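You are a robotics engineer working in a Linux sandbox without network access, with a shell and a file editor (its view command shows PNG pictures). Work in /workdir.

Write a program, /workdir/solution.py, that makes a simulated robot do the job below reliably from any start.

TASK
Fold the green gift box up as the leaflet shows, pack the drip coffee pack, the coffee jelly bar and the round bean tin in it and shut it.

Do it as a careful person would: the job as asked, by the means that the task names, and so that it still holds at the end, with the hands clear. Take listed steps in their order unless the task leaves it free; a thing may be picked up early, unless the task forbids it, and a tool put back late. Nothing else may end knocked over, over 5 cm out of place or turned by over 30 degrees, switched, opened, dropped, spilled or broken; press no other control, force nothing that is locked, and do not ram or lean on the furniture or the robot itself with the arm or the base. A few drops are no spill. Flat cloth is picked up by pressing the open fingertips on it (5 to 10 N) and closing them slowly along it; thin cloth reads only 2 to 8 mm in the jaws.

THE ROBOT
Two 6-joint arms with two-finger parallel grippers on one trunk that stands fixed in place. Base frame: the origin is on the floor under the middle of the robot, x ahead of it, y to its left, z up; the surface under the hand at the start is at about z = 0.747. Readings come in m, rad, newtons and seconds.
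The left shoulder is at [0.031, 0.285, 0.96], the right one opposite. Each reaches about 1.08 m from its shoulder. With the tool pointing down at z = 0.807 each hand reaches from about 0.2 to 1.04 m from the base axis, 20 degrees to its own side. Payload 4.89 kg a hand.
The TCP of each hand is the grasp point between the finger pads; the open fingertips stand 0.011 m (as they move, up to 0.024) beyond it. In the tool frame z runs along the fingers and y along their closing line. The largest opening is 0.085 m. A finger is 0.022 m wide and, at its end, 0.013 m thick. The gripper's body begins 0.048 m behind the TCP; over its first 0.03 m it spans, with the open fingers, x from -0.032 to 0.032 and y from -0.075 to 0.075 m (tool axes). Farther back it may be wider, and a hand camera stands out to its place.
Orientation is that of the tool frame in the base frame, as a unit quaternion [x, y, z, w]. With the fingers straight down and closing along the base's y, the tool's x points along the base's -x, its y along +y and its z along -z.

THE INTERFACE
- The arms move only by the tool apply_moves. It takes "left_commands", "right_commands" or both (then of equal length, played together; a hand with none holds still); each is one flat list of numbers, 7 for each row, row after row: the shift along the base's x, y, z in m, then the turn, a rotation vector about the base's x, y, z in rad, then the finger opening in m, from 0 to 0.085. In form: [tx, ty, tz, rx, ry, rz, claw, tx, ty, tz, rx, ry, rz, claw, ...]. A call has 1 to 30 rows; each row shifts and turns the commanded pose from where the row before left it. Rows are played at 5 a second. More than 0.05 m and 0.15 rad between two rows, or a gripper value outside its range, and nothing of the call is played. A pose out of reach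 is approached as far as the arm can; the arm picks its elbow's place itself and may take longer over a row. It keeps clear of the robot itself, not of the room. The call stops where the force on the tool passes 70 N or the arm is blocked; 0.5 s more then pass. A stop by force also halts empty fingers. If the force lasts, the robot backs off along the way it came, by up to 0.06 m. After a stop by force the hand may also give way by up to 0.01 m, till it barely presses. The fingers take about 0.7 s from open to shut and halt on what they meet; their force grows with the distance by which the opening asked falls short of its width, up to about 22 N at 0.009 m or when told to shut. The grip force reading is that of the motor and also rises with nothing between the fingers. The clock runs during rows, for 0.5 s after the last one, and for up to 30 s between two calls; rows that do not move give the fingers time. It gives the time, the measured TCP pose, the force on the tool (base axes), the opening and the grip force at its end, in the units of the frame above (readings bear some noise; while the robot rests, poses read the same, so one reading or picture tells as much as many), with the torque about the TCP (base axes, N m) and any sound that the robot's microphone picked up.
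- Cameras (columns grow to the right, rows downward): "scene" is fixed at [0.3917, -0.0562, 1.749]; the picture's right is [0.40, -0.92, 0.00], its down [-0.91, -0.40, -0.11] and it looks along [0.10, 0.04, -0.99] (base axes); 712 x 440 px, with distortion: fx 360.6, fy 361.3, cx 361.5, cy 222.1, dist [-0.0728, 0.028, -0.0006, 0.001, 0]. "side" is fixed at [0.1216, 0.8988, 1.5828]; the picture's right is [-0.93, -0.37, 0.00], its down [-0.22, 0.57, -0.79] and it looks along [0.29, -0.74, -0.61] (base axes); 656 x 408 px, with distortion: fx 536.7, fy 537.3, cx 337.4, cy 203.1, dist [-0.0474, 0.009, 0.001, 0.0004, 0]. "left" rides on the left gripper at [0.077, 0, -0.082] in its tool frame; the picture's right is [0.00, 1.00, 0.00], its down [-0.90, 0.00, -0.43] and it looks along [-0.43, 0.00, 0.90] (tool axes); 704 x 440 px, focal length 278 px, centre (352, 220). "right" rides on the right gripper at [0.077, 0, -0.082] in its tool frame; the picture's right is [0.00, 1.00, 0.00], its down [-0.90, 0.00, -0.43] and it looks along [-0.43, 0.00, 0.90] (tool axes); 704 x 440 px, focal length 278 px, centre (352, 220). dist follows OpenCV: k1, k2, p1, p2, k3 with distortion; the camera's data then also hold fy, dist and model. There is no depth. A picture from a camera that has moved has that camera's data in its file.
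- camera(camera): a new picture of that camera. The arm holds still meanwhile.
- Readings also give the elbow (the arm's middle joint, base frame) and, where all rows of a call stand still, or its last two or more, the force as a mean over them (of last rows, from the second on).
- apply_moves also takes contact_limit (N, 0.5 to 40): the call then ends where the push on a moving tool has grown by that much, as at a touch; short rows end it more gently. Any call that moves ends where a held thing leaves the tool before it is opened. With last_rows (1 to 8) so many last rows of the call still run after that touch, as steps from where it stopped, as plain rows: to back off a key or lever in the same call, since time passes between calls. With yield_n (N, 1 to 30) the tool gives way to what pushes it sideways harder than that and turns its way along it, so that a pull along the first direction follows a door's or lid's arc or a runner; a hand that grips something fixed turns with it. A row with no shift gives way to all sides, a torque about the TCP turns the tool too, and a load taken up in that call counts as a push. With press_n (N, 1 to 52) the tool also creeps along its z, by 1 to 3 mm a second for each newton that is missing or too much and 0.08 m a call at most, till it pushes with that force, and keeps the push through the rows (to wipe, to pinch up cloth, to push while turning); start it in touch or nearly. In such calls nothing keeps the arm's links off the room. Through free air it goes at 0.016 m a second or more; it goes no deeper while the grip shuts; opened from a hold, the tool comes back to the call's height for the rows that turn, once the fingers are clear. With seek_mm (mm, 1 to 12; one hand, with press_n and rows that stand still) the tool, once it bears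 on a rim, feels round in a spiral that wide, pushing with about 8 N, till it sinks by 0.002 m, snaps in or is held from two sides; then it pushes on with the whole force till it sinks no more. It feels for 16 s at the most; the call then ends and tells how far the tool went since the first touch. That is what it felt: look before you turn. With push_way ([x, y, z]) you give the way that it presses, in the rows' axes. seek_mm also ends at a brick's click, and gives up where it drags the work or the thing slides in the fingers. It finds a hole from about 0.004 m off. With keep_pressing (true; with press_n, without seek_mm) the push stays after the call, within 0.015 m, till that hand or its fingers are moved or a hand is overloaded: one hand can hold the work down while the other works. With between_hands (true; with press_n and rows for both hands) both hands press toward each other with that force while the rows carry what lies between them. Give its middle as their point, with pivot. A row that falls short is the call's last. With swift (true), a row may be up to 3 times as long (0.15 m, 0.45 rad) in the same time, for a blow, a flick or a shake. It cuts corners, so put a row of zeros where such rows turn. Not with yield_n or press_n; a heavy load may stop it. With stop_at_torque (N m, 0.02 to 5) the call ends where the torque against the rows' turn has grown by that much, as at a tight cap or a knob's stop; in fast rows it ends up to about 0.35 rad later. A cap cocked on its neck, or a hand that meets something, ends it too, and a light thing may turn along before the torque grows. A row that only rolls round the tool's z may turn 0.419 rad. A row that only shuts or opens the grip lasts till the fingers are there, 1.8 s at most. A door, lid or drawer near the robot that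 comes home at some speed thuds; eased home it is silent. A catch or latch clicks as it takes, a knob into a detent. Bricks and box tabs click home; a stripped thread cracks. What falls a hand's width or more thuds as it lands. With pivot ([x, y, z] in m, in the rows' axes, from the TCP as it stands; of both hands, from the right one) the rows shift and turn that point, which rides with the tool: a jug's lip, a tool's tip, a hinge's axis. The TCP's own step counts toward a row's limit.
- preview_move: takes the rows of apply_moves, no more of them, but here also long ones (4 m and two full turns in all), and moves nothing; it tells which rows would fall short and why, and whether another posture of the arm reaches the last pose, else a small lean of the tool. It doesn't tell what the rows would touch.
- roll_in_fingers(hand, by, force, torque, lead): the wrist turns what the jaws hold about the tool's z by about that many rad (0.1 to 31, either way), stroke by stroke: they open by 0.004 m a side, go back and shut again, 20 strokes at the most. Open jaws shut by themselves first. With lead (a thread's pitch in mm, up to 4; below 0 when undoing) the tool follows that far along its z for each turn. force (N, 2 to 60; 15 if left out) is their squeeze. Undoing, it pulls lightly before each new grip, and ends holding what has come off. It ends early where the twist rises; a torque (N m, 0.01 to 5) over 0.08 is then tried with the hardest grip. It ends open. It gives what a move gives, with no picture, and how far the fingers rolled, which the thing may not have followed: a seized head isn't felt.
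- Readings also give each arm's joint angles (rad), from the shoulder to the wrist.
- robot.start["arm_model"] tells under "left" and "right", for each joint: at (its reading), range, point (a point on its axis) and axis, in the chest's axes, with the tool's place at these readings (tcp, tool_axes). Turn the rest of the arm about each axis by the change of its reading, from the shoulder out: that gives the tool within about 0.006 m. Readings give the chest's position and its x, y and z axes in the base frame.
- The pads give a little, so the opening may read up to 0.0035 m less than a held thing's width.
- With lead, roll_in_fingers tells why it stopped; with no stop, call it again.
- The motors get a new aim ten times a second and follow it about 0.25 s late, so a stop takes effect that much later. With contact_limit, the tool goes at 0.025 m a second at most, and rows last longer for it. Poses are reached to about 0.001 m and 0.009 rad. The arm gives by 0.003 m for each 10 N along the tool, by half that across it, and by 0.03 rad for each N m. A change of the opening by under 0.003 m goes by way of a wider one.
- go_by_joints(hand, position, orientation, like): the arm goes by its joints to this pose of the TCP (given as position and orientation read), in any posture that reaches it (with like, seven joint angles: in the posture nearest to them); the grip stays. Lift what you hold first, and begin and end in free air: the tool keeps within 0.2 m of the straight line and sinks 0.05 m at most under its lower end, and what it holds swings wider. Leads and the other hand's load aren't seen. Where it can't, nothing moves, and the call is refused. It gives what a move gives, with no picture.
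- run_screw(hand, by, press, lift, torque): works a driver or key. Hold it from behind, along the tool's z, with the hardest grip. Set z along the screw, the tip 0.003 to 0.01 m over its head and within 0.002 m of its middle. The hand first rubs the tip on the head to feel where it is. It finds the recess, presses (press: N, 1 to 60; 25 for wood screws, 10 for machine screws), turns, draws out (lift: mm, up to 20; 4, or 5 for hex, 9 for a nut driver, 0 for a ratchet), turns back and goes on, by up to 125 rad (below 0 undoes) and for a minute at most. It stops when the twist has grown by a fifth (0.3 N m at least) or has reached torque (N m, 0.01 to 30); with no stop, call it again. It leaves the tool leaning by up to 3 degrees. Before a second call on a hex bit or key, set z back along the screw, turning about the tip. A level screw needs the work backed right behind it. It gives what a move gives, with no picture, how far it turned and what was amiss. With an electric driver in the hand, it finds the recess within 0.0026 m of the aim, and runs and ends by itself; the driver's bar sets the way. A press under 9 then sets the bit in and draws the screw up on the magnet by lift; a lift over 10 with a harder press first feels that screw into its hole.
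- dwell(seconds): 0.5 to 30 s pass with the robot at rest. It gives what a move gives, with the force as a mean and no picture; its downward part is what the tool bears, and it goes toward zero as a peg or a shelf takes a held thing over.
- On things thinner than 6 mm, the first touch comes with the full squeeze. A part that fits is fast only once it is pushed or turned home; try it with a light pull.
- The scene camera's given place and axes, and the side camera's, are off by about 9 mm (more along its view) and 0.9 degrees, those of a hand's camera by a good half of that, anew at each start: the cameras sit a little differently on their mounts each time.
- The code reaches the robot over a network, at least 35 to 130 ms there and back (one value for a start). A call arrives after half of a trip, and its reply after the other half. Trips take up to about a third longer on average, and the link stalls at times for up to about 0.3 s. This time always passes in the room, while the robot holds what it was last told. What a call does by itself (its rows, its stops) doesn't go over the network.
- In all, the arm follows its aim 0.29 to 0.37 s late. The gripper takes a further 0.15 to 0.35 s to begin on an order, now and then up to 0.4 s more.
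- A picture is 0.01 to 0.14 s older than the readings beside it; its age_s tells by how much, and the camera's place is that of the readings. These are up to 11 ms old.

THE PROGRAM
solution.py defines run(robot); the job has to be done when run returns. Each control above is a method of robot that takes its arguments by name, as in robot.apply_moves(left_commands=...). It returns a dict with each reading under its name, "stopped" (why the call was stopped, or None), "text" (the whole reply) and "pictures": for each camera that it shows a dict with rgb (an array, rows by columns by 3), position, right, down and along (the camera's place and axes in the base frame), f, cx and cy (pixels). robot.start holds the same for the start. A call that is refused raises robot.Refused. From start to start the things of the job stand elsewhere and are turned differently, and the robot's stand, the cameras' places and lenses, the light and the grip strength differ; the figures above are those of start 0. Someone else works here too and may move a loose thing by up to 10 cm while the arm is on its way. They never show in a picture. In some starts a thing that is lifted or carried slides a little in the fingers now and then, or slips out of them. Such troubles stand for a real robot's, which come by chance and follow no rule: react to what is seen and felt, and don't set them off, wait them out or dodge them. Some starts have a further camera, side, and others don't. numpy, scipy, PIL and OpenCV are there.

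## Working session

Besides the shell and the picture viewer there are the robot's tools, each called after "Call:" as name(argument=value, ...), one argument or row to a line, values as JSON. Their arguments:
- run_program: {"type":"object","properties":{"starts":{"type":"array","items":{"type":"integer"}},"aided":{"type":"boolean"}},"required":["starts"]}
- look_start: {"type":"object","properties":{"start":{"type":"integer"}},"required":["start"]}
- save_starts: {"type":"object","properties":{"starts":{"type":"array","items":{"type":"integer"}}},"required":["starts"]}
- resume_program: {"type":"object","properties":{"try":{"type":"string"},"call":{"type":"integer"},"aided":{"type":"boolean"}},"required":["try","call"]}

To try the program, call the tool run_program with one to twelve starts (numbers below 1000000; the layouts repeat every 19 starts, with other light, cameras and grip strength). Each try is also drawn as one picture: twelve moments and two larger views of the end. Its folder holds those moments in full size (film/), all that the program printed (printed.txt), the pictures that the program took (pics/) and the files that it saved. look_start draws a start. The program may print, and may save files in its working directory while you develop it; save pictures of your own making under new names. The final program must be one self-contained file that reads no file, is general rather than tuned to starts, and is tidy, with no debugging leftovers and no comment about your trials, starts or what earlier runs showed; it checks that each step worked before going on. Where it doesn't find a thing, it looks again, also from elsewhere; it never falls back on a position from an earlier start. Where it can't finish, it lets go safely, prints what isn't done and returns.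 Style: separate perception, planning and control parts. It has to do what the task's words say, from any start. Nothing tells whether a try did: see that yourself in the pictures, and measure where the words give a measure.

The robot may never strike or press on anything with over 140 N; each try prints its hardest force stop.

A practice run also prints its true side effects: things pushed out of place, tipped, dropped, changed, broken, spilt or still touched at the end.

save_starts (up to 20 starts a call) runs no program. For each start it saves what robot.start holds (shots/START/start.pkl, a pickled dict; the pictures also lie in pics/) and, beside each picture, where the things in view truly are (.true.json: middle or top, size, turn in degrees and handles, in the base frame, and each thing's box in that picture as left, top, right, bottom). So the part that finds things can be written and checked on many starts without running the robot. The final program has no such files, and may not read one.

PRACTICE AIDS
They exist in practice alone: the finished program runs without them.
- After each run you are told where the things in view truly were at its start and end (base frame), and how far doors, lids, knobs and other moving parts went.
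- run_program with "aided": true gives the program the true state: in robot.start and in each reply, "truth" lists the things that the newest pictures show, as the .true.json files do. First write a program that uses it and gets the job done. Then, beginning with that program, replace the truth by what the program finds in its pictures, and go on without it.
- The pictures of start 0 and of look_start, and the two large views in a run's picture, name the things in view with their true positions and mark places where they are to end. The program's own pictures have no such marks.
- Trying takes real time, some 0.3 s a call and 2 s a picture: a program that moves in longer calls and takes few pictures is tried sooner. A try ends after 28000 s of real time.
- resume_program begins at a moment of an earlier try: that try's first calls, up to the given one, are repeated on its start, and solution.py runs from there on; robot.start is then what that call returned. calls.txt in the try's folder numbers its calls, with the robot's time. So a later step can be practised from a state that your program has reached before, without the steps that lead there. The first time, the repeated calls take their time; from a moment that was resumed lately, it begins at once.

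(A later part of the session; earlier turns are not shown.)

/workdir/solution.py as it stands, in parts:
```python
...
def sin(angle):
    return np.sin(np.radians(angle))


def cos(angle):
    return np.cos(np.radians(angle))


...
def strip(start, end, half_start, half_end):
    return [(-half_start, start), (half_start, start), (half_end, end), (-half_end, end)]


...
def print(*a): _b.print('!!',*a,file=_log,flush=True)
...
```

```bash
cd /workdir && sed -n 271,520p src/50_job.py; cat src/60_run.py; cat dev/tail.py dev/build.sh
```

```text
        self.arms.go(OTHER[hand], lookout(goal, OTHER[hand], 0.33))
        self.hold_front(hand, 90, out=0, roll=roll)
        self.slide(self.layout.route(self.box, goal))
        self.expect({"front": 55})
        self.look("front")
        check(distance(self.box, goal) < 0.02 and abs(self.box.yaw) < 5, "the blank did not arrive")

    def slide(self, route):
        """Takes the box by its pinched front wall through these places, and lets go."""
        grip = self.arms.aim[self.holder]
        self.arms.go(self.holder, [carried(grip, self.box, stop) for stop in route], speed=0.08, spin=25)
        self.box = replace(self.box, x=route[-1].x, y=route[-1].y, yaw=wrap(route[-1].yaw))
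        self.let_front_go()
        self.park()

    def fold_walls(self):
        """Sets both creases by folding them far past upright and waiting, since the card springs back. The back
        crease is folded by carrying the floor over it while the lid is held flat."""
        arms, hand, other = self.arms, "right", "left"
        self.hold_front(hand, 90)
        if self.box.value("back") < 50:
            arms.go(other, lid_hold(self.box, other).shifted(0.13 * Z))
            arms.hold_down(other, lid_hold(self.box, other), 15)
            flip = floor_flip(self.box, hand)
            arms.go(hand, flip, speed=0.15)
            arms.wait(9)
            arms.go(hand, flip[:6:-1], speed=0.15)
            arms.lift_off(other)
            arms.shift(other, vec(0, 0.15, 0.12))
            self.park(other)
            arms.go(hand, flip[6::-1], speed=0.15)
            self.check_hold()
            self.expect({"back": 60})
            self.look("back")
        overfold = [front_grip(self.box, hand, wall) for wall in (90, 105, 120, 136.5)]
        arms.go(hand, overfold, speed=0.1)
        arms.wait(9)
        arms.go(hand, overfold[::-1], speed=0.1)
        self.let_front_go()
        self.expect({"front": 80})
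        self.look("front", "back")
        check(self.box.value("front") > 70 and self.box.value("back") > 48, "the walls did not stay up")

    # ---- The side walls

    def fold_ears(self, hand):
        arms, s = self.arms, SIDE[hand]
        self.hold_front(OTHER[hand], 80)
        ears = {wall: f"{hand} {wall} ear" for wall in ("front", "back")}
        arms.go(hand, self.box.hand((-0.05, s * 0.22, 0.2), DOWN))
        for wall, ear in ears.items():
            if self.box.value(ear) < 65:
                sweep, way = ear_sweep(self.box, hand, wall), self.box.way
                arms.go(hand, [sweep[0].shifted(way(0, s * 0.07, 0.09)), sweep[0].shifted(way(0, s * 0.045, 0.015)),
                               sweep[0]])
                arms.go(hand, sweep[1:], speed=0.1)
                arms.wait(7)
                arms.go(hand, [sweep[-2], sweep[-3], sweep[-3].shifted(way(0, s * 0.02, 0.005)),
                               sweep[-3].shifted(way(-0.02, s * 0.06, 0.07))])
                self.expect({ear: 80})
        arms.shift(hand, 0.08 * Z)
        self.park(hand)
        self.look(*ears.values(), "back")
        check(all(self.box.value(ear) >= 65 for ear in ears.values()), f"the {hand} ears did not stay in")

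    def raise_side(self, hand):
        """Tips the box a little to get a finger under the side strip, and folds that upright."""
        arms, other, s = self.arms, OTHER[hand], SIDE[hand]
        self.hold_front(other, 80)
        box, level = self.box, arms.aim[other]

        def arc(*stops):
            return [strip_finger(box, hand, *stop) for stop in stops]

        arms.go(hand, arc((0.2, 35), (0.16, 7)))
        arms.go(other, level.turned(turn(box.way(1, 0, 0), s * 8), box.point(0, -s * FLOOR_V, 0)), speed=0.1)
        arms.go(hand, arc((0.14, 8), (0.12, 10)), speed=0.1)
        arms.go(other, level, speed=0.1)
        arms.go(hand, arc((0.10, 14), (0.085, 20), (0.078, 28), (0.072, 42, 42), (0.055, 60, 40), (0.047, 75, 35),
                          (0.047, 91, 30)), speed=0.1)
        arms.wait(5)
        arms.go(hand, arc((0.047, 70, 35), (0.06, 45, 42), (0.14, 20, 42), (0.2, 35)))
        self.park(hand)
        self.expect({f"{hand} outer": 49, f"{hand} bridge": 8})
        self.look(f"{hand} outer")
        check(self.box.value(f"{hand} outer") > 35, f"the {hand} wall did not stay up")

    def square_walls(self, hand):
        """With the front wall pinched upright, draws the back wall upright by its ear and keeps both ears down."""
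        arms, box = self.arms, self.box
        arms.go(hand, [box.hand((-0.02, SIDE[hand] * 0.17, 0.22), DOWN, 0.068),
                       *[ear_press(box, hand, u, z) for u, z in ((0, 0.2), (0.02, 0.1), (0.033, 0.078))]])
        arms.go(hand, ear_press(box, hand, 0.033, 0.069), speed=0.05)
        arms.press(hand, 4)
        for _ in range(3):
            arms.shift(hand, box.way(-0.012, 0, 0), speed=0.02, rest=3, press_n=5, push_way=[0, 0, -1])
        arms.press(hand, 12, keep=True, rest=8)
        pressed_to = arms.measured(hand).tip[2] - ear_press(box, hand, 0, EAR_TOP).tip[2]
        check(-0.006 < pressed_to < 0.003, f"the {hand} ears are not held down")
        self.expect({"back": 86})

    def roll_side(self, hand):
        """Rolls a side strip over the ears and presses its tabs home. The ears pass under it only while the front
        and the back wall stand upright, which the other hand sees to until one side is locked."""
        arms, other = self.arms, OTHER[hand]
        locked = self.box.value(f"{other} inner") > 70
        self.hold_front("left" if locked else hand, 89)
        if not locked:
            self.square_walls(other)
            self.let_front_go()
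        clicks, box = arms.clicks, self.box

        def path(*stops):
            return [roll_finger(box, hand, *stop) for stop in stops]

        arms.go(hand, path((0.24, 0.14), (0.205, 0.085)))
        arms.go(hand, path((0.18, 0.085), (0.145, 0.105), (0.11, 0.115), (0.085, 0.112), (0.065, 0.098), (0.055, 0.08),
                           (0.055, 0.06)), speed=0.08)
        arms.go(hand, path((0.058, 0.045, 0.036), (0.064, 0.03, 0.029)), speed=0.05)
        for stop in path((0.072, 0.018, 0.02), (0.080, 0.014, 0.012), (0.084, 0.014, 0.008), (0.0865, 0.014, 0.003)):
            arms.go(hand, stop, speed=0.03, rest=3)
        check(arms.width(hand) < 0.011, f"the {hand} inner wall did not come flat")
        arms.go(hand, path((0.074, 0.014, 0.03)), rest=2)
        arms.go(hand, path((0.074, 0.09, 0.03), (0.09, 0.11, 0.03)))
        arms.go(hand, rim_press(box, hand, 0.09), rest=2)
        arms.go(hand, rim_press(box, hand, 0.072), speed=0.05)
        for force in (8, 16, 25):
            if force == 8 or arms.clicks < clicks + 2:
                arms.press(hand, force)
        arms.lift_off(hand)
        if not locked:
            arms.lift_off(other, 0.05 * Z)
            arms.shift(other, box.way(-0.03, SIDE[other] * 0.03, 0.06))
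        self.let_front_go()
        self.park()
        self.expect({**dict.fromkeys(strip_parts(hand), 90), f"{hand} front ear": 90, f"{hand} back ear": 90})
        self.look(*strip_parts(hand), "back")
        check(arms.clicks >= clicks + 2, f"the {hand} tabs did not click home")

    def place_box(self):
        goal = self.layout.packing_place(self.box)
        if distance(self.box, goal) > 0.02 or abs(self.box.yaw) > 10:
            self.hold_front("left", 89)
            self.slide([goal])
            self.look()

    # ---- Packing and shutting

    def pack(self, kind):
        """Sets a good down where the fingers have room, and slides it to its end of the box."""
        arms, (start, end) = self.arms, SLOTS[kind]
        hand = self.pick(*self.find(kind))
        self.carry(kind, good_grip(in_box(self.box, kind, SIDE[hand] * 0.22), hand, 0.11).shifted(-0.02 * U))
        self.look()
        self.put_down(in_box(self.box, kind, start), 0.005)
        if start != end:
            down, push, *away = good_push(self.box, kind, start, end)[1:]
            arms.go(hand, good_push(self.box, kind, start, end)[:2], speed=0.1)
            arms.go(hand, [push, *away], speed=0.05)
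        arms.go(hand, self.box.hand((0, 0, 0.13), DOWN, WIDE), rest=2)
        good, quality = fit_good(self.eyes.views(hand), in_box(self.box, kind, end))
        self.park()
        self.look()
        check(quality > 0.3 and distance(good, in_box(self.box, kind, end)) < 0.012, f"the {kind.name} is not in its place")

    def shut_lid(self):
        self.fold_wings()
        self.fold_tuck()
        self.close_lid()

    def fold_wings(self):
        """Folds both wings in and leads them between the side walls, where they stay; a finger then props the lid."""
        arms = self.arms
        self.close_in(lambda box: {hand: [box.hand((0, SIDE[hand] * 0.2, 0.25), DOWN, 0.04),
                                          wing_fork(box, hand, box.value(f"{hand} wing"), 0.04, 0.06)] for hand in HANDS})
        box = self.box

        def both(stops, **how):
            arms.move({hand: [wing_fork(state, hand, box.value(f"{hand} wing") if wing is None else wing, width)
                              for state, wing, width in stops] for hand in HANDS}, **how)

        def leave(hand, shut):
            def fork(beyond, aside):
                return wing_fork(with_lid(box, shut), hand, 93, 0.03, beyond).shifted(box.way(0, SIDE[hand] * aside, 0))

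            arms.go(hand, fork(0.009, 0.001), rest=2)
            arms.go(hand, fork(0.009, 0.008), speed=0.05)
            arms.go(hand, [fork(0.049, 0.008), fork(0.064, 0.09)], speed=0.12)

        both([(box, None, 0.04)], speed=0.1)
        both([(box, None, 0.005)], rest=3)
        start = max(box.value(f"{hand} wing") for hand in HANDS)
        both([(box, wing, 0.005) for wing in (20, 40, 60, 80, 100, 94) if wing > start], speed=0.1, spin=34)
        both([(box, 94, 0.0)], rest=3)
        check(all(arms.width(hand) > PINCHED for hand in HANDS), "a wing is not between the fingers")
        start = box.value("back") + box.value("lid") - 90
        both([(with_lid(box, shut), 93, 0.0) for shut in (10, 20, 30, 40, 50, 59) if shut > start], speed=0.08)
        arms.wait(8)
        both([(with_lid(box, shut), 93, 0.0) for shut in (48, 38, 29)], speed=0.08)
        leave("left", 29)
        self.box = with_lid(box, 29, **{"left wing": 87, "right wing": 93})
        self.look()
        arms.go("left", [wing_prop(self.box, "left", 0.07, 0.03), wing_prop(self.box, "left", 0.025, 0.004)])
        arms.go("left", wing_prop(self.box, "left", 0, 0.003), speed=0.05)
        arms.press("left", 10, keep=True)
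        arms.go("right", wing_fork(with_lid(box, 35), "right", 93, 0.0), speed=0.05)
        leave("right", 35)
        self.box = with_lid(self.box, 33, **{"right wing": 87})
        self.look("left wing", "right wing")
        check(all(self.box.value(f"{hand} wing") > 75 for hand in HANDS), "a wing is outside the walls")

    def fold_tuck(self):
        """Folds the tuck flap far enough to set its crease, while the lid rests on the propping finger."""
        arms, box, start = self.arms, with_lid(self.box, 38), self.box.value("tuck")
        arms.go("right", [tuck_finger(self.box, "right", start, gap=0.04).shifted(box.way(0, -0.13, 0.02)),
                          tuck_finger(self.box, "right", start, gap=0.03)])
        arms.go("right", [tuck_finger(self.box, "right", start),
                          *[tuck_finger(box, "right", tuck, back=25 if tuck > 100 else 20)
                            for tuck in (10, 30, 50, 70, 90, 110, 125, 135) if tuck > start]], speed=0.08)
        arms.wait(7)
        arms.go("right", [tuck_finger(box, "right", tuck, 0.037) for tuck in (115, 95)], speed=0.08)
        arms.shift("left", box.way(0, 0.006, 0.008), speed=0.05)
        arms.lift_off("left", box.way(-0.01, 0.08, 0.04))
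        self.park("left")
        self.expect({"tuck": 100})
        self.look()

    def close_lid(self):
        """Leads the tuck flap's edge in behind the front wall, and presses the lid down."""
        arms, hand, box = self.arms, "right", self.box
        arms.go(hand, [lid_corner(with_lid(box, shut), hand, tuck) for shut, tuck in (
            (40, 107), (46, 116), (52, 121), (58, 119), (64, 113), (68, 106))], speed=0.04, spin=15, rest=2)
        arms.grip(hand, 0.06)
        arms.shift(hand, 0.06 * Z)
        arms.go(hand, lid_press(box, hand, 0.13), rest=2)
        arms.go(hand, lid_press(box, hand, 0.069), speed=0.04)
        arms.wait(8)
        arms.shift(hand, 0.05 * Z)
        self.park()
        arms.wait(3)
        self.box = with_lid(box, 92, tuck=87)
        self.look("lid", "tuck", "left wing", "right wing")
        check(self.box.value("lid") > 84 and all(self.box.value(name) > 75 for name in LID_PARTS[2:]),
              "the lid is not shut with its flaps inside")


def run(robot):
    job = Job(robot)
    steps = job.steps()
    for done, (what, action, folds) in enumerate(steps):
        try:
            job.attempt(action, folds)
        except Mishap as mishap:
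            with suppress(Mishap):
                job.withdraw()
            print(f"Could not {what}: {mishap}.")
            print("Not done: " + "; ".join(what for what, _, _ in steps[done:]) + ".")
            return
    print("The box is folded, packed and shut.")
# ---------------------------------------------------------------- development tail
import builtins as _b, sys as _sys, pickle as _pk, os as _os, traceback as _tb, time as _time, json as _json
_log=open('log.txt','a')
def print(*a): _b.print('!!',*a,file=_log,flush=True)
def _w(*a): _b.print(*a,file=_log,flush=True)
_T={}; _N=[CFG.get('call',0)]; _last=['']
def _short(n):
    n=n.replace('green gift box','').strip()
    return {'':'floor','front wall':'front','back wall':'back','tuck flap':'tuck'}.get(n,n.replace('lid wing','wing').replace('outer wall','outer').replace('wall top','bridge').replace('inner wall','inner'))
def _ab(n): return ''.join(w[0] for w in n.split()) if ' ' in n else n[:2]
def _note(r):
    for t in r.get('truth') or []: _T[_short(t['name'])]=t
def _truebox():
    if 'floor' not in _T: return None
    f=_T['floor']; yaw=f['yaw']+90
    for a,b in(('left outer','right outer'),):
        if a in _T and b in _T:
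            d=np.array(_T[a]['pivot'])-_T[b]['pivot']; y=np.degrees(np.arctan2(-d[0],d[1]))
            if abs(wrap(y-yaw))<0.7: yaw=y
    return Box(f['centre'][0],f['centre'][1],wrap(yaw),{n:t['now'] for n,t in _T.items() if n in PANELS and 'now' in t})
def _where():
    f=_sys._getframe(2); out=[]
    while f:
        if isinstance(f.f_locals.get('self'),Job) and f.f_code.co_name not in('attempt','<lambda>'): out.append(f'{f.f_code.co_name}:{f.f_lineno}')
        f=f.f_back
    return '<'.join(out[:2])
_prev={}
class _Spy:
    def __init__(s,robot): s.r=robot; s.start=robot.start; s.Refused=robot.Refused; _note(robot.start)
    def __getattr__(s,name):
        def f(**k):
            _N[0]+=1; r=getattr(s.r,name)(**k); _note(r)
            if name=='camera':
                p=r['pictures'][k['camera']]; p['_n']=_N[0]; return r
            hs=[h for h in HANDS if h+'_commands' in k or k.get('hand')==h]
            line=f"  {_N[0]} {r['t']:.0f}s {_where()} "+' '.join(f"{h[0].upper()}{np.round(r[h+'_force']).astype(int).tolist()}w{r[h+'_width']*1e3:.1f}".replace(' ','') for h in hs)
            b=_truebox()
            if b is not None:
                now={'x':round(b.x*1e3),'y':round(b.y*1e3),'yaw':round(b.yaw),'tilt':_T['floor'].get('tilt',0),**{_ab(n):round(a) for n,a in b.folds.items()}}
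                for kd in GOODS:
                    if kd.name in _T: t=_T[kd.name]; now[kd.name.split()[-2][:3]]=(*[round(x*1e3) for x in t['centre'][:2]],round(t['centre'][2]*1e3-747),round(t['yaw']),t.get('tilt',0))
                ch={n:a for n,a in now.items() if n not in _prev or np.abs(np.subtract(a,_prev[n])).max()>=2}; _prev.update(ch)
                line+=' '+' '.join(f'{n}={a}'.replace(' ','') for n,a in ch.items())
            _w(line)
            for l in r['text'].split('\n'):
                if l.split(':')[0].split('_')[0] not in('t','left','right','chest position','chest axes','stops so far') and 'joints allow' not in l and 'as much as was asked' not in l and l!=_last[0]:
                    _w('   >>',l[:260])
                    if 'hardest' in l: _last[0]=l
            return r
        return f
_fit=fit_box
def fit_box(views,box,unsure,far=False):
    t0=_time.time(); out=_fit(views,box,unsure,far); b=out[0]; t=_truebox()
    line=f"LOOK {_N[0]} {_where()} {'FAR ' if far else ''}ag{out[1]:.2f} d{out[2]*1e3:.1f} "
    if t is not None:
        e=t.local(b.centre)*1e3; line+=f"e({e[0]:.1f},{e[1]:.1f},{wrap(b.yaw-t.yaw):.1f}) "+' '.join(f"{_ab(n)}={b.value(n):.0f}/{a:.0f}" for n,a in t.folds.items() if n in unsure or abs(b.value(n)-a)>6)
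    else: line+=f"({b.x*1e3:.0f},{b.y*1e3:.0f},{b.yaw:.1f}) "+' '.join(f"{_ab(n)}={b.value(n):.0f}" for n in unsure)
    _w(line)
    with open('looks.jsonl','a') as f: f.write(_json.dumps(dict(call=_N[0],where=_where(),pics=[(v._n,v.name,v.mount.tolist()) for v in views],prior=vars(box),unsure=unsure,far=far,got=vars(b),true=t and vars(t)),default=float)+'\n')
    return out
_vi=View.__init__
def _vinit(s,name,picture,mount): _vi(s,name,picture,mount); s._n=picture.get('_n',0)
View.__init__=_vinit
_fg=find_good
def find_good(views,kind,region):
    g=_fg(views,kind,region); t=_T.get(kind.name)
    line=f"GOOD {_N[0]} {kind.name.split()[-2]} "
    if g is None: line+='none'
    else: line+=f"({g.x*1e3:.0f},{g.y*1e3:.0f},{g.yaw:.0f}) q{fit_good(views,g)[1]:.2f}"+(f" e({(g.x-t['centre'][0])*1e3:.1f},{(g.y-t['centre'][1])*1e3:.1f},{0 if kind.is_round else wrap(g.yaw-t['yaw'],180):.0f})" if t else '')
    _w(line); return g
_cal=Eyes.calibrate
def _calibrate(s,views):
    b=_cal(s,views); t=_truebox()
    _w('CAL',b and (round(b.x,4),round(b.y,4),round(b.yaw,2)),b and t and (np.round(t.local(b.centre)*1e3,1)[:2].tolist(),round(wrap(b.yaw-t.yaw),2)),[(v._n,v.name[0]) for v in views]); return b
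Eyes.calibrate=_calibrate
def run(robot):
    job=Job(_Spy(robot)); first=0; t0=_time.time()
    if 'state' in CFG:
        st=_pk.load(open(CFG['state'],'rb')); first=st['step']; job.eyes.mounts=st['mounts']; job.holder=st['holder']; _T.update(st['truth'])
        job.box=Box(**st['box']); job.layout=Layout(st['table'],Placed(0,st['y0'])); job.arms.aim={h:Pose(t,Rotation.from_quat(q),w) for h,(t,q,w) in st['aim'].items()}; y0=st['y0']
    if 'exp' in CFG:
        try: exec(open('/workdir/dev/'+CFG['exp']+'.py').read(),{**globals(),'job':job,'arms':job.arms})
        except Exception: _w('!! CRASH',_tb.format_exc())
        return
    steps=job.steps()
    for i,(what,action,folds) in list(enumerate(steps))[first:CFG.get('stop',99)]:
        _w(f'== {i} {what} call {_N[0]} real {_time.time()-t0:.0f}s')
        if i:
            if i==1: y0=job.box.y
            _pk.dump(dict(step=i,call=_N[0],mounts=job.eyes.mounts,holder=job.holder,truth=_T,box=vars(job.box),table=job.layout.table,y0=y0,aim={h:(p.tip,p.rot.as_quat(),p.width) for h,p in job.arms.aim.items()}),open(f'state{i}.pkl','wb'))
        try: job.attempt(action,folds,CFG.get('tries',4))
        except Mishap as m:
            _w('!! FAILED',what,m); _b.print('FAILED',what)
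            with suppress(Mishap): job.withdraw()
            return
        except Exception: _w('!! CRASH',_tb.format_exc()); _b.print('CRASH',what); return
    _w(f'== end call {_N[0]} real {_time.time()-t0:.0f}s'); _b.print('END')
#!/bin/bash
# build.sh final | build.sh "stop=3,tries=2" | build.sh "stop=9" RUN STEP
cd /workdir; cat src/*.py > solution.py
[ "$1" = final ] && exit 0
X=""
if [ -n "$2" ]; then f=$(ls -d /workdir/runs/$2*/ | head -1)state$3.pkl; c=$(python3 -c "import pickle;print(pickle.load(open('$f','rb'))['call'])"); X="state='$f',call=$c,"; echo "resume $(basename $(dirname $f)) call $c"; fi
printf "\n\nCFG=dict($X$1)\n" >> solution.py; cat dev/tail.py >> solution.py
python3 -m pyflakes solution.py 2>/dev/null | grep -v redefin | head
```

```bash
cd /workdir && ls runs | tail -20; ls runs/043_start13* | head -20; cat dev/model.py; cat dev/e1.py; cat dev/s.sh dev/st.sh; cat dev/off.py
```

```text
036_start0
036_start14
036_start18
036_start5
037_start15
037_start5
038_start5
039_start15
039_start5
040_start15
041_start15
042_start15
043_start0
043_start13
043_start14
043_start18
043_start2
043_start4
043_start5
043_start7
calls.txt
film
film.png
log.txt
looks.jsonl
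pics
printed.txt
solution.py
state1.pkl
state10.pkl
state11.pkl
state12.pkl
state13.pkl
state14.pkl
state15.pkl
state2.pkl
state3.pkl
state4.pkl
state5.pkl
state6.pkl
exec(open('/workdir/dev/lib2.py').read().replace("_log=open('log.txt','a')",""))
import builtins; print=builtins.print
import cv2
def mir(p,su=1,sv=1): return [(u*su,v*sv) for u,v in p]
def sym(p): return p+mir(p,1,-1)[::-1]
EAR=[(.058,.0885),(.058,.135),(.061,.1385),(.103,.1385),(.1185,.113),(.1185,.0885)]
WING=[(.1225,.0825),(.125,.096),(.134,.110),(.148,.122),(.166,.134),(.206,.134),(.227,.0825)]
PAN={'floor':(None,None,None,sym([(-.056,.0905),(.056,.0905)])),
 'front':('floor',(-.056,0),(0,1),sym([(-.056,.0885),(-.1195,.0885),(-.1195,.011),(-.111,.007),(-.1085,0)])),
 'back':('floor',(.056,0),(0,-1),sym([(.056,.0885),(.12,.0885)])),
 'lid':('back',(.12,0),(0,-1),sym([(.12,.0825),(.23,.0825)])),
 'tuck':('lid',(.23,0),(0,-1),sym([(.23,.076),(.267,.076),(.277,.073),(.284,.066),(.2865,.056)]))}
for n,s in(('L',1),('R',-1)):
    PAN[n+'fe']=('front',(0,s*.0885),(s,0),mir(EAR,-1,s)); PAN[n+'be']=('back',(0,s*.0885),(s,0),mir(EAR,1,s))
    PAN[n+'wing']=('lid',(0,s*.0825),(s,0),mir(WING,1,s))
    PAN[n+'out']=('floor',(0,s*.0905),(s,0),mir([(-.0545,.0905),(.0545,.0905),(.0545,.1545),(-.0545,.1545)],1,s))
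    PAN[n+'top']=(n+'out',(0,s*.1545),(s,0),mir([(-.052,.1545),(.052,.1545),(.052,.1595),(-.052,.1595)],1,s))
    PAN[n+'in']=(n+'top',(0,s*.1595),(s,0),mir([(-.052,.1595),(.052,.1595),(.0505,.2205),(-.0505,.2205)],1,s))
def frames(ang):
    F={}
    for n,(par,pt,ax,poly) in PAN.items():
        if par is None: F[n]=(np.eye(3),A(0,0,.00075)); continue
        r=Rv((*ax,0),ang.get(n,0)).as_matrix(); p=A(*pt,0); M,t=F[par]
        F[n]=(M@r,M@(p-r@p)+t)
    return F
def _samples(poly,st=.003):
    poly=np.array(poly); lo,hi=poly.min(0),poly.max(0)
    g=[(u,v) for u in np.arange(lo[0],hi[0],st) for v in np.arange(lo[1],hi[1],st) if cv2.pointPolygonTest(np.float32(poly*1000),(u*1000,v*1000),False)>0]
    for a,b in zip(poly,np.roll(poly,-1,0)): g+=[tuple(a+(b-a)*t) for t in np.linspace(0,1,int(np.linalg.norm(b-a)/.002)+2)]
    return np.c_[np.array(g),np.zeros(len(g))]
SAMP={n:_samples(p[3]) for n,p in PAN.items()}
def hand_boxes(w):
    e=TIP-ext(w); B={}
    for s,n in((1,'+'),(-1,'-')):
        y=lambda a,b: sorted((s*a,s*b))
        B['tip'+n]=((-.011,.011),y(w/2,w/2+.0065),(e,e+.038)); B['fin'+n]=((-.011,.011),y(w/2,w/2+.013),(e+.007,e+.044))
        B['knu'+n]=((-.014,.014),y(w/2,min(.075,w/2+.031)),(e+.044,.075))
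    B['link']=((-.0195,.0195),(-.075,.075),(.061,.1)) ; B['body']=((-.037,.037),(-.045,.045),(.085,.3))
    B['cam']=((.037,.095),(-.025,.025),(.095,.16)); B['box']=((-.06,-.037),(-.03,.03),(.105,.16))
    return B
def clear(p,ang,thr=.004,skip=()):
    """p in box frame (origin at table). returns {panel:(part,mm)}"""
    F=frames(ang); out={}; Rm=p.rot.as_matrix(); HB=hand_boxes(p.w)
    for n,(M,t) in F.items():
        if n in skip: continue
        q=(SAMP[n]@M.T+t-p.tip)@Rm; q[:,2]*=-1
        for k,b in HB.items():
            b=np.array(b); d=np.maximum(b[:,0]-q,q-b[:,1]); sd=(np.linalg.norm(np.maximum(d,0),axis=1)+np.minimum(d.max(1),0)).min()-.00075
            if sd<thr and not(k[:3] in('tip','fin') and n in out and out[n][1]<=sd*1000) and (n not in out or sd*1000<out[n][1]): out[n]=(k,round(sd*1000,1))
    for k,b in HB.items():
        c=A(*[(x,y,-l) for x in b[0] for y in b[1] for l in b[2]])@Rm.T+p.tip
        if c[:,2].min()<thr and ('table' not in out or c[:,2].min()*1000<out['table'][1]): out['table']=(k,round(c[:,2].min()*1000,1))
    return ' '.join(f'{n}:{k}{d:+}' for n,(k,d) in out.items())
B0=Box((0,0),0); B0.c=A(0,0,0)
def minclear(p,ang,skip=()):
    F=frames(ang); Rm=p.rot.as_matrix(); HB=hand_boxes(p.w); best=1
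    q=np.vstack([SAMP[n]@M.T+t for n,(M,t) in F.items() if n not in skip]); q=(q[np.linalg.norm(q-p.tip,axis=1)<.2]-p.tip)@Rm; q[:,2]*=-1
    for k,b in HB.items():
        b=np.array(b); d=np.maximum(b[:,0]-q,q-b[:,1]); best=min(best,(np.linalg.norm(np.maximum(d,0),axis=1)+np.minimum(d.max(1),0)).min()-.00075)
        c=A(*[(x,y,-l) for x in b[0] for y in b[1] for l in b[2]])@Rm.T+p.tip; best=min(best,c[:,2].min())
    return best
def ori(s,out,fwd,roll): return Rv(V,-fwd)*Rv(U,-s*out)*Rv(Z,-s*roll)*D
hand='right'; other='left'; v=-0.035
def rep(tag):
    B=_truebox(); m=arms.measured(hand); lead=B.local(m.tip+m.rot.apply(-0.011*U)); a=_T['front']['now']; ho=B.local(arms.measured(other).tip)
    F=lambda h:np.round(B.local(B.centre+np.array(arms.reading[h+'_force']))).astype(int)
    rv=np.degrees((m.rot*arms.aim[hand].rot.inv()).as_rotvec())
    _w(f"##  {tag} a={a} ba={_T['back']['now']} lead=({lead[0]*1e3:.1f},{lead[1]*1e3:.1f},{lead[2]*1e3:.1f}) delta={63.5*sin(a)-lead[2]*1e3:.2f} F={F(hand)} H={F(other)} at {np.round(ho*1e3,1)} slid {B0.local(B.centre)[0]*1e3:.1f} yaw {B.yaw:.1f} rv {np.round(B.local(B.centre+rv),1)}")
B0=B=job.box
arms.move({hand: edge_finger(B, v, -0.135, 0.08), other: floor_hold(B, other, v).shifted(0.08 * Z)})
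arms.hold_down(other, floor_hold(B, other, v), 13)
arms.go(hand, edge_finger(B, v, -FRONT_U - 0.005, 0.012))
arms.go(hand, edge_finger(B, v, -FRONT_U - 0.005, -0.004), speed=0.03, rest=1); rep('down')
r=edge_ramp(B,v); arms.go(hand,r[0],speed=0.03); rep('edge')
for a,b in zip(r,r[1:]):
    for sh in (0.5,1):
        arms.go(hand,a.toward(b,sh),speed=0.03); rep('up')
#!/bin/bash
# s.sh RUN : summary
for d in /workdir/runs/$1*/; do echo "#### $(basename $d)"; grep -E "^(==|!!|   >>|Trace|\w*Error)|none|FAR" $d/log.txt | grep -v "hardest" | cut -c1-${W:-170} | awk '/^==/{printf "%s%s@%s ",(p?"":""),$2,$(NF-2);p=1;next}{if(p)print "";p=0;print}'; echo; done
#!/bin/bash
# st.sh RUN_startN STEP [lines] : one step's log, goods hidden unless G=1
d=$(ls -d /workdir/runs/$1*/|head -1); echo "#### $(basename $d)"
sed -n "/^== $2 /,/^== $(($2+1)) /p" $d/log.txt | sed -E 's/<[a-z_]+:[0-9]+//; s/^ +//; s/ [0-9]+s / /; s/look:[0-9]+ //' | { [ -z "$G" ] && sed -E 's/ (cof|jel|bea)=\([^)]*\)//g' || cat; } | head -${3:-60} | tail -n +${4:-2} | cut -c1-${W:-140}
"""offline helpers: exec this; gives the program's namespace + loaders"""
import glob,json,pickle,sys,os
exec(''.join(open(f).read() for f in sorted(glob.glob('/workdir/src/*.py'))))
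def rundir(r): return sorted(glob.glob(f'/workdir/runs/{r}*/'))[0]
_maps={}
def picfile(r,n):
    d=rundir(r)
    if d not in _maps:
        cams=[int(l.split()[0]) for l in open(d+'calls.txt') if 'camera' in l]
        files=sorted((f for f in glob.glob(d+'pics/*.png') if not os.path.basename(f).startswith('000')),key=lambda f:int(os.path.basename(f).split('_')[0]))
        _maps[d]=dict(zip(cams[::-1],files[::-1]))
    return _maps[d][n]
def pic(r,n):
    f=picfile(r,n); p=json.load(open(f[:-4]+'.json')); p['rgb']=cv2.imread(f)[...,::-1].copy(); p['name']=f[:-4].split('_')[-1]; return p
def view(r,n,mounts):
    p=pic(r,n); v=View(p['name'],p,np.array(mounts[p['name']])); v.rgb=undist(p); return v
def state(r,i): return pickle.load(open(rundir(r)+f'state{i}.pkl','rb'))
def draw(view,rgb,thing,col=(255,255,0),k=1):
    for f in thing.faces(view.eye): cv2.polylines(rgb,[np.round((view.project(f)+0.5)*k*16-8).astype(np.int32)],True,col,1,cv2.LINE_AA,4)
def undist(p):
    rgb=p['rgb']
    if p.get('dist') is not None:
        K=np.array([[p['f'],0,p['cx']],[0,p.get('fy',p['f']),p['cy']],[0,0,1.]]); rgb=cv2.undistort(rgb,K,np.array(p['dist'],float))
    return rgb.copy()
def save(f,rgb): cv2.imwrite(f,rgb[...,::-1])
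def classes(v):
    im=np.zeros((*v.size,3),np.uint8)
    for n,c in dict(dark=(70,70,70),pale=(255,255,255),wood=(150,110,60),card=(0,160,0),red=(255,0,0),blue=(0,80,255),gold=(255,220,0)).items(): im[v.colours[n]]=c
    return im
```

```bash
cd /workdir && dev/st.sh 043_start4 15 80
```

```text
#### 043_start4
449 close_in:1060 L[0,0,-1]w39.9 R[0,0,-1]w40.3 
LOOK 452 ag0.83 d0.3 e(-0.5,-1.4,0.5) lbe=83/90
453 fold_wings:1432 L[0,0,1]w39.9 R[0,0,0]w40.3 
454 fold_wings:1433 L[0,0,0]w5.6 R[-1,0,-1]w5.1 rw=-4
455 fold_wings:1435 L[0,2,0]w5.6 R[-1,-2,0]w5.1 x=598 y=57 yaw=6 lw=90 li=2 rw=104
456 fold_wings:1436 L[-1,7,1]w2.1 R[2,-7,-1]w2.0 rw=99
457 fold_wings:1439 L[1,6,8]w2.1 R[-2,-8,0]w2.3 x=603 y=62 yaw=3 lw=92 rw=95
458 fold_wings:1440  
459 fold_wings:1441 L[1,4,1]w2.1 R[0,-4,0]w2.3 y=60 yaw=5 lw=90 li=38
460 fold_wings:1442 L[1,0,0]w29.9 x=605 y=62 yaw=3 lw=87
461 fold_wings:1442 L[0,0,0]w29.9 
462 fold_wings:1442 L[0,-1,0]w29.9 ba=87
LOOK 465 ag0.82 d0.2 e(2.2,0.7,0.2) 
466 fold_wings:1445 L[-1,0,0]w0.0 
467 fold_wings:1446 L[0,0,-1]w0.0 x=608 lw=92
468 fold_wings:1447 L[-1,1,11]w0.0 lw=88 rw=93
469 fold_wings:1448 R[2,-6,3]w2.0 yaw=1 li=41 lb=90
470 fold_wings:1449 R[0,0,-1]w30.0 li=39 rw=87
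471 fold_wings:1449 R[1,0,0]w30.0 
472 fold_wings:1449 R[0,0,0]w30.0 
LOOK 475 ag0.86 d0.2 e(0.9,0.7,-0.1) lw=95/87 rw=80/87
476 fold_tuck:1457 R[0,0,0]w50.1 
477 fold_tuck:1459 R[-2,-1,2]w50.1 x=606 tu=135
478 fold_tuck:1462  
479 fold_tuck:1463 R[0,0,0]w50.1 tu=96
480 fold_tuck:1464 L[-1,0,0]w0.0 
481 fold_tuck:1465 L[0,0,0]w0.0 
482 fold_tuck:1465 L[-1,-1,-1]w0.0 
483 park:1034 L[0,1,0]w85.0 
LOOK 486 ag0.80 d0.3 e(1.2,-0.1,-0.1) lw=95/87 rw=80/87
487 close_lid:1473 R[0,0,2]w44.8 x=612 y=65 li=69 tu=99
488 close_lid:1475 R[0,0,1]w59.4 rw=89
489 close_lid:1476 R[0,0,1]w60.2 
490 close_lid:1477 R[0,0,0]w0.1 
491 close_lid:1478 R[0,-1,0]w0.1 li=92 tu=87
492 close_lid:1479  
493 close_lid:1480 R[-1,0,1]w0.1 
494 park:1034 L[1,0,0]w85.0 R[0,-1,0]w85.0 
495 close_lid:1482  
LOOK 498 ag0.84 d0.3 e(2.6,0.0,-0.1) lw=95/89 li=95/92 rw=77/89 tu=85/87
== end call 498 real 916s
```

View /workdir/runs/043_start4/film.png

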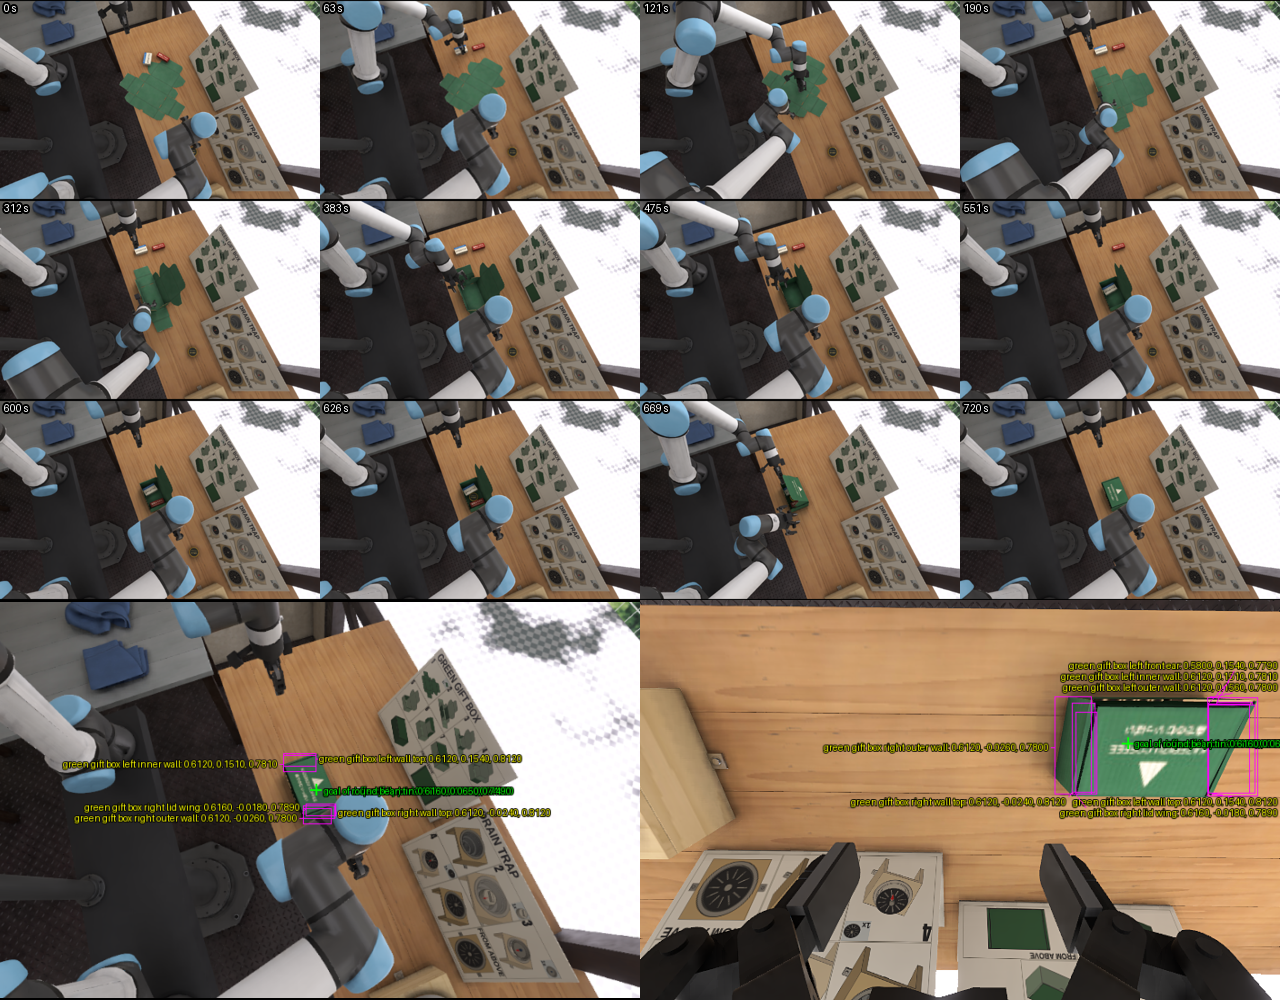

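```bash
cd /workdir && cat > dev/goods.py <<'EOF'
"""goods.py RUN : goods in the box frame, call by call, during the packing"""
import sys,re,glob,numpy as np
for d in sorted(glob.glob(f'/workdir/runs/{sys.argv[1]}*/')):
    print('####',d.split('/')[-2]); S={}; on=False; last={}
    for l in open(d+'log.txt'):
        if l.startswith('== '): on=l.split()[1] in('12','13','14')
        if l.startswith('!!') and on: print(l.strip()[:100])
        if not re.match(r'  \d+ ',l): continue
        for k,v in re.findall(r' (\w+)=(\S+)',l):
            try: S[k]=eval(v)
            except Exception: pass
        if not on: continue
        c,s=np.cos(np.radians(S['yaw'])),np.sin(np.radians(S['yaw'])); out=[]
        for k in('cof','jel','bea'):
            if k not in S: continue
            x,y,z,yaw,t=S[k]; u,v=(x-S['x'])*c+(y-S['y'])*s,-(x-S['x'])*s+(y-S['y'])*c
            if abs(u)<60 and abs(v)<90:
                n=(round(u),round(v),z,0 if k=='bea' else round((yaw-S['yaw']+90)%180-90),t)
                if n!=last.get(k): out.append(f'{k}{n}'.replace(' ','')); last[k]=n
        b=(S['x'],S['y'],S['yaw'])
        if b!=last.get('b'): out.append(f'box{b}'.replace(' ','')); last['b']=b
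        if out: p=l.split(); print(' ',p[0],p[2].split('<')[0],*[q for q in p[3:5] if q[0] in 'LR' and '[' in q][:1],*out)
EOF
python3 dev/goods.py 043 | cut -c1-130 | head -150; grep -n "def put_down" -A9 runs/043_start4/solution.py | cut -c1-110; grep -n "def pack(" -A17 runs/043_start4/solution.py | cut -c1-100 | tail -11
```

```text
#### 043_start0
  382 pick:1149 L[0,0,0]w85.3 box(540,62,0)
  394 carry:1170 L[-1,0,-1]w51.3 cof(-3,15,35,-1,0)
  395 put_down:1177 L[0,0,0]w51.3 cof(-4,14,13,-1,0)
  400 pack:1401 L[0,1,-1]w0.1 cof(-5,48,13,2,0)
  422 carry:1170 L[0,1,0]w32.0 jel(-1,-31,36,0,0)
  423 put_down:1177 L[0,0,0]w32.0 jel(-1,-30,12,0,0)
  424 put_down:1179 L[0,0,0]w37.3 cof(-5,49,13,2,0) jel(-1,-26,12,1,0) box(540,56,0)
  428 pack:1401 L[0,1,0]w0.0 jel(-2,-53,12,-3,0)
!! Trying again: the coffee jelly bar is not in its place.
  446 pick:1161 R[0,0,-1]w52.6 cof(-3,47,13,2,0) jel(-1,-56,12,-3,0) box(540,70,0)
  447 pick:1162 R[0,0,0]w52.6 cof(-5,48,13,1,0) jel(-3,-60,12,-3,0) box(542,74,0)
  448 pick:1164 R[2,2,4]w39.5 cof(-8,50,13,5,1) jel(-2,-68,14,0,2) box(545,77,-3)
  449 carry:1170 R[0,0,0]w39.3 cof(-8,50,113,5,4) jel(-2,-68,120,0,1) box(545,75,-3)
!! Trying again: the coffee jelly bar is not in the fingers.
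  450 withdraw:1073 R[0,-1,1]w38.8 cof(-7,49,14,5,1) jel(-2,-70,15,0,1) box(545,77,-3)
  451 withdraw:1076 R[1,0,0]w53.5 jel(-2,-69,12,0,0)
!! FAILED pack the coffee jelly bar it failed at every try
#### 043_start13
  329 pick:1149 L[0,0,0]w85.1 box(638,53,0)
  341 carry:1170 L[0,-1,0]w50.9 cof(-1,12,37,-1,0)
  342 put_down:1177 L[-1,0,1]w50.9 cof(-2,14,13,-1,0)
  347 pack:1401 L[0,-1,0]w0.0 cof(-4,47,13,0,0)
  369 carry:1170 L[0,0,-1]w32.0 jel(0,-30,34,-1,0)
  370 put_down:1177 L[0,0,0]w32.0 jel(0,-30,12,-1,0)
  371 put_down:1179 L[0,0,0]w36.5 jel(0,-28,12,-1,0) box(638,51,0)
  372 put_down:1180 L[0,0,0]w36.5 jel(1,-30,12,0,0)
  375 pack:1401 L[0,0,0]w0.0 jel(1,-58,12,-3,0)
  397 carry:1170 R[0,0,0]w55.0 bea(-4,-14,36,0,0)
  398 put_down:1177 R[1,0,0]w55.0 bea(-4,-14,24,0,0)
  399 put_down:1179 R[0,0,0]w60.3 bea(-4,-13,13,0,0)
#### 043_start14
  343 pick:1149 L[0,0,1]w85.2 box(654,66,2)
  355 carry:1170 L[0,0,0]w51.3 cof(0,15,36,0,0)
  356 put_down:1177 L[0,1,0]w51.3 cof(0,15,13,0,0)
  361 pack:1401 L[1,-1,0]w0.0 cof(-4,48,13,7,0)
  383 carry:1170 L[0,0,0]w32.1 jel(-2,-30,36,0,0)
  384 put_down:1177 L[0,0,0]w32.1 jel(-2,-30,12,0,0)
  385 put_down:1179 L[-1,0,0]w37.1 cof(-4,49,13,7,0) jel(-2,-28,12,0,0) box(654,62,2)
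  389 pack:1401 L[0,0,0]w0.0 jel(-4,-53,12,-8,0)
  411 carry:1170 R[1,0,-1]w55.3 bea(4,-10,35,0,0)
  412 put_down:1177 R[0,0,1]w55.3 bea(4,-11,22,0,0)
  413 put_down:1179 R[1,-1,0]w60.0 bea(3,-10,13,0,0)
#### 043_start18
  323 pick:1149 L[0,0,0]w85.2 box(546,63,-2)
  335 carry:1170 L[0,0,-2]w50.7 cof(0,13,35,0,0)
  336 put_down:1177 L[1,0,0]w50.7 cof(-1,14,13,0,0)
  341 pack:1401 L[0,0,0]w0.1 cof(-2,47,13,3,0)
  363 carry:1170 L[-1,0,-1]w31.9 jel(1,-32,33,0,0)
  364 put_down:1177 L[0,0,0]w31.9 jel(1,-32,12,0,0)
  365 put_down:1179 L[0,1,0]w36.6 jel(1,-26,12,1,0) box(546,55,-2)
  368 pack:1400 L[0,-1,0]w0.1 cof(1,57,13,-1,0)
  369 pack:1401 L[-1,0,0]w0.1 jel(2,-51,12,-2,0)
  391 carry:1170 R[0,0,0]w54.8 bea(1,-10,36,0,0)
  392 put_down:1177 R[0,-1,0]w54.8 bea(1,-10,33,0,0)
  393 put_down:1179 R[-1,-1,0]w60.6 bea(1,-10,23,0,24)
#### 043_start2
  304 pick:1149 L[1,-1,-1]w85.4 box(588,65,5)
  316 carry:1170 L[0,1,-1]w51.2 cof(1,15,38,-1,0)
  317 put_down:1177 L[0,1,0]w51.2 cof(0,17,13,-1,0)
  318 put_down:1179 L[0,-1,0]w56.6 cof(0,16,13,-1,0) box(588,68,5)
  319 put_down:1180 L[0,1,0]w56.6 cof(0,14,13,-1,0)
  322 pack:1401 L[0,0,0]w0.0 cof(2,44,13,-1,0)
  344 carry:1170 L[0,0,0]w32.0 jel(-4,-31,35,-1,0)
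  345 put_down:1177 L[-1,1,2]w32.0 jel(-3,-30,12,-1,0)
  346 put_down:1179 L[0,0,0]w37.1 cof(2,44,13,0,0) jel(-1,-25,12,-2,0) box(588,61,5)
  349 pack:1400 L[-7,-6,36]w0.0 cof(2,42,17,0,9)
  350 pack:1401 L[0,0,0]w0.0 cof(0,45,13,0,0) jel(-3,-64,12,1,0) box(588,74,5)
  372 carry:1170 R[0,0,1]w55.2 bea(0,-8,36,0,0)
  373 put_down:1177 R[1,1,1]w55.2 bea(0,-8,23,0,0)
  374 put_down:1179 R[0,1,-1]w60.7 bea(0,-8,13,0,0)
#### 043_start4
  352 pick:1149 L[-1,0,0]w84.9 box(602,71,3)
  364 carry:1170 L[-1,0,-1]w51.3 cof(-2,16,38,-1,0)
  365 put_down:1177 L[0,0,0]w51.3 cof(-3,18,13,-1,0)
  370 pack:1401 L[-1,-1,0]w0.0 cof(-6,45,13,7,0)
  392 carry:1170 L[1,0,0]w32.1 jel(3,-30,33,-2,0)
  393 put_down:1177 L[-1,0,0]w32.1 jel(3,-30,12,-3,0)
  394 put_down:1179 L[0,0,0]w37.3 cof(-5,46,13,7,0) jel(3,-26,12,-1,0) box(602,65,3)
  398 pack:1401 L[-1,0,0]w0.0 jel(1,-53,12,-2,0)
!! Trying again: stopped in row 5 (right hand): the held thing left the tool.
  438 carry:1170 R[0,0,0]w54.8 bea(-2,-9,36,0,0)
  439 put_down:1177 R[0,-1,1]w54.8 bea(-4,-10,26,0,0)
  440 put_down:1179 R[-1,0,0]w60.5 bea(-4,-10,13,0,0)
#### 043_start5
  283 pick:1149 L[0,0,1]w85.4 box(641,65,1)
  295 carry:1170 L[1,1,-1]w51.4 cof(2,14,35,-1,0)
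  296 put_down:1177 L[0,0,0]w51.4 cof(3,14,13,-1,0)
  301 pack:1401 L[0,0,0]w0.2 cof(5,48,13,-2,0)
  323 carry:1170 L[0,-1,-1]w32.4 jel(2,-31,34,-1,2)
  324 put_down:1177 L[0,0,-1]w32.0 jel(2,-31,13,-1,2)
  325 put_down:1179 L[1,-1,-1]w37.6 cof(5,49,13,-2,0) jel(3,-28,12,-2,0) box(641,59,1)
  329 pack:1401 L[0,0,0]w0.1 jel(4,-52,12,3,0)
  351 carry:1170 R[0,1,1]w54.8 bea(4,-9,36,0,0)
  352 put_down:1177 R[1,0,2]w54.8 bea(4,-9,22,0,0)
  353 put_down:1179 R[-1,0,-1]w60.1 bea(4,-9,13,0,0)
#### 043_start7
  352 pick:1149 L[0,0,0]w85.3 box(662,74,4)
  364 carry:1170 L[-1,0,0]w51.2 cof(-5,14,37,0,0)
  365 put_down:1177 L[1,0,1]w51.2 cof(-4,13,13,0,0)
  370 pack:1401 L[1,0,0]w0.0 cof(-9,47,13,11,0)
!! Trying again: stopped in row 5 (left hand): the held thing left the tool.
  410 carry:1170 L[0,0,-1]w31.9 jel(-1,-32,35,1,0)
  411 put_down:1177 L[-1,1,0]w31.9 jel(-1,-31,12,1,0)
  412 put_down:1179 L[-1,0,1]w37.2 cof(-8,47,13,11,0) jel(0,-28,12,0,0) box(662,68,4)
  416 pack:1401 L[0,0,0]w0.0 jel(0,-53,12,-4,0)
  438 carry:1170 R[-1,-1,0]w55.2 bea(1,-12,35,0,0)
  439 put_down:1177 R[1,0,1]w55.2 bea(1,-12,33,0,0)
  440 put_down:1179 R[0,0,0]w60.6 bea(1,-12,23,0,24)
1173:    def put_down(self, place, slack):
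1174-        """Lowers the carried good onto a place until it touches, opens by `slack` and rises."""
1175-        arms, hand = self.arms, self.carrying
1176-        self.carry(place.kind, [good_grip(place, hand, height) for height in (0.11, 0.025)])
1177-        arms.go(hand, good_grip(place, hand, -0.001), contact_limit=4, carrying=True)
1178-        self.carrying = None
1179-        arms.grip(hand, place.kind.width + slack)
1180-        arms.go(hand, good_grip(place, hand, 0.04, width=place.kind.width + slack), speed=0.1)
1181-        arms.go(hand, good_grip(place, hand, 0.12, width=place.kind.width + slack))
1182-
1398-        if start != end:
1399-            down, push, *away = good_push(self.box, kind, start, end)[1:]
1400-            arms.go(hand, good_push(self.box, kind, start, end)[:2], speed=0.1)
1401-            arms.go(hand, [push, *away], speed=0.05)
1402-        arms.go(hand, self.box.hand((0, 0, 0.13), DOWN, WIDE), rest=2)
1403-        good, quality = fit_good(self.eyes.views(hand), in_box(self.box, kind, end))
1404-        self.park()
1405-        self.look()
1406-        check(quality > 0.3 and distance(good, in_box(self.box, kind, end)) < 0.012, f"the {kin
1407-
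1408-    def shut_lid(self):
```

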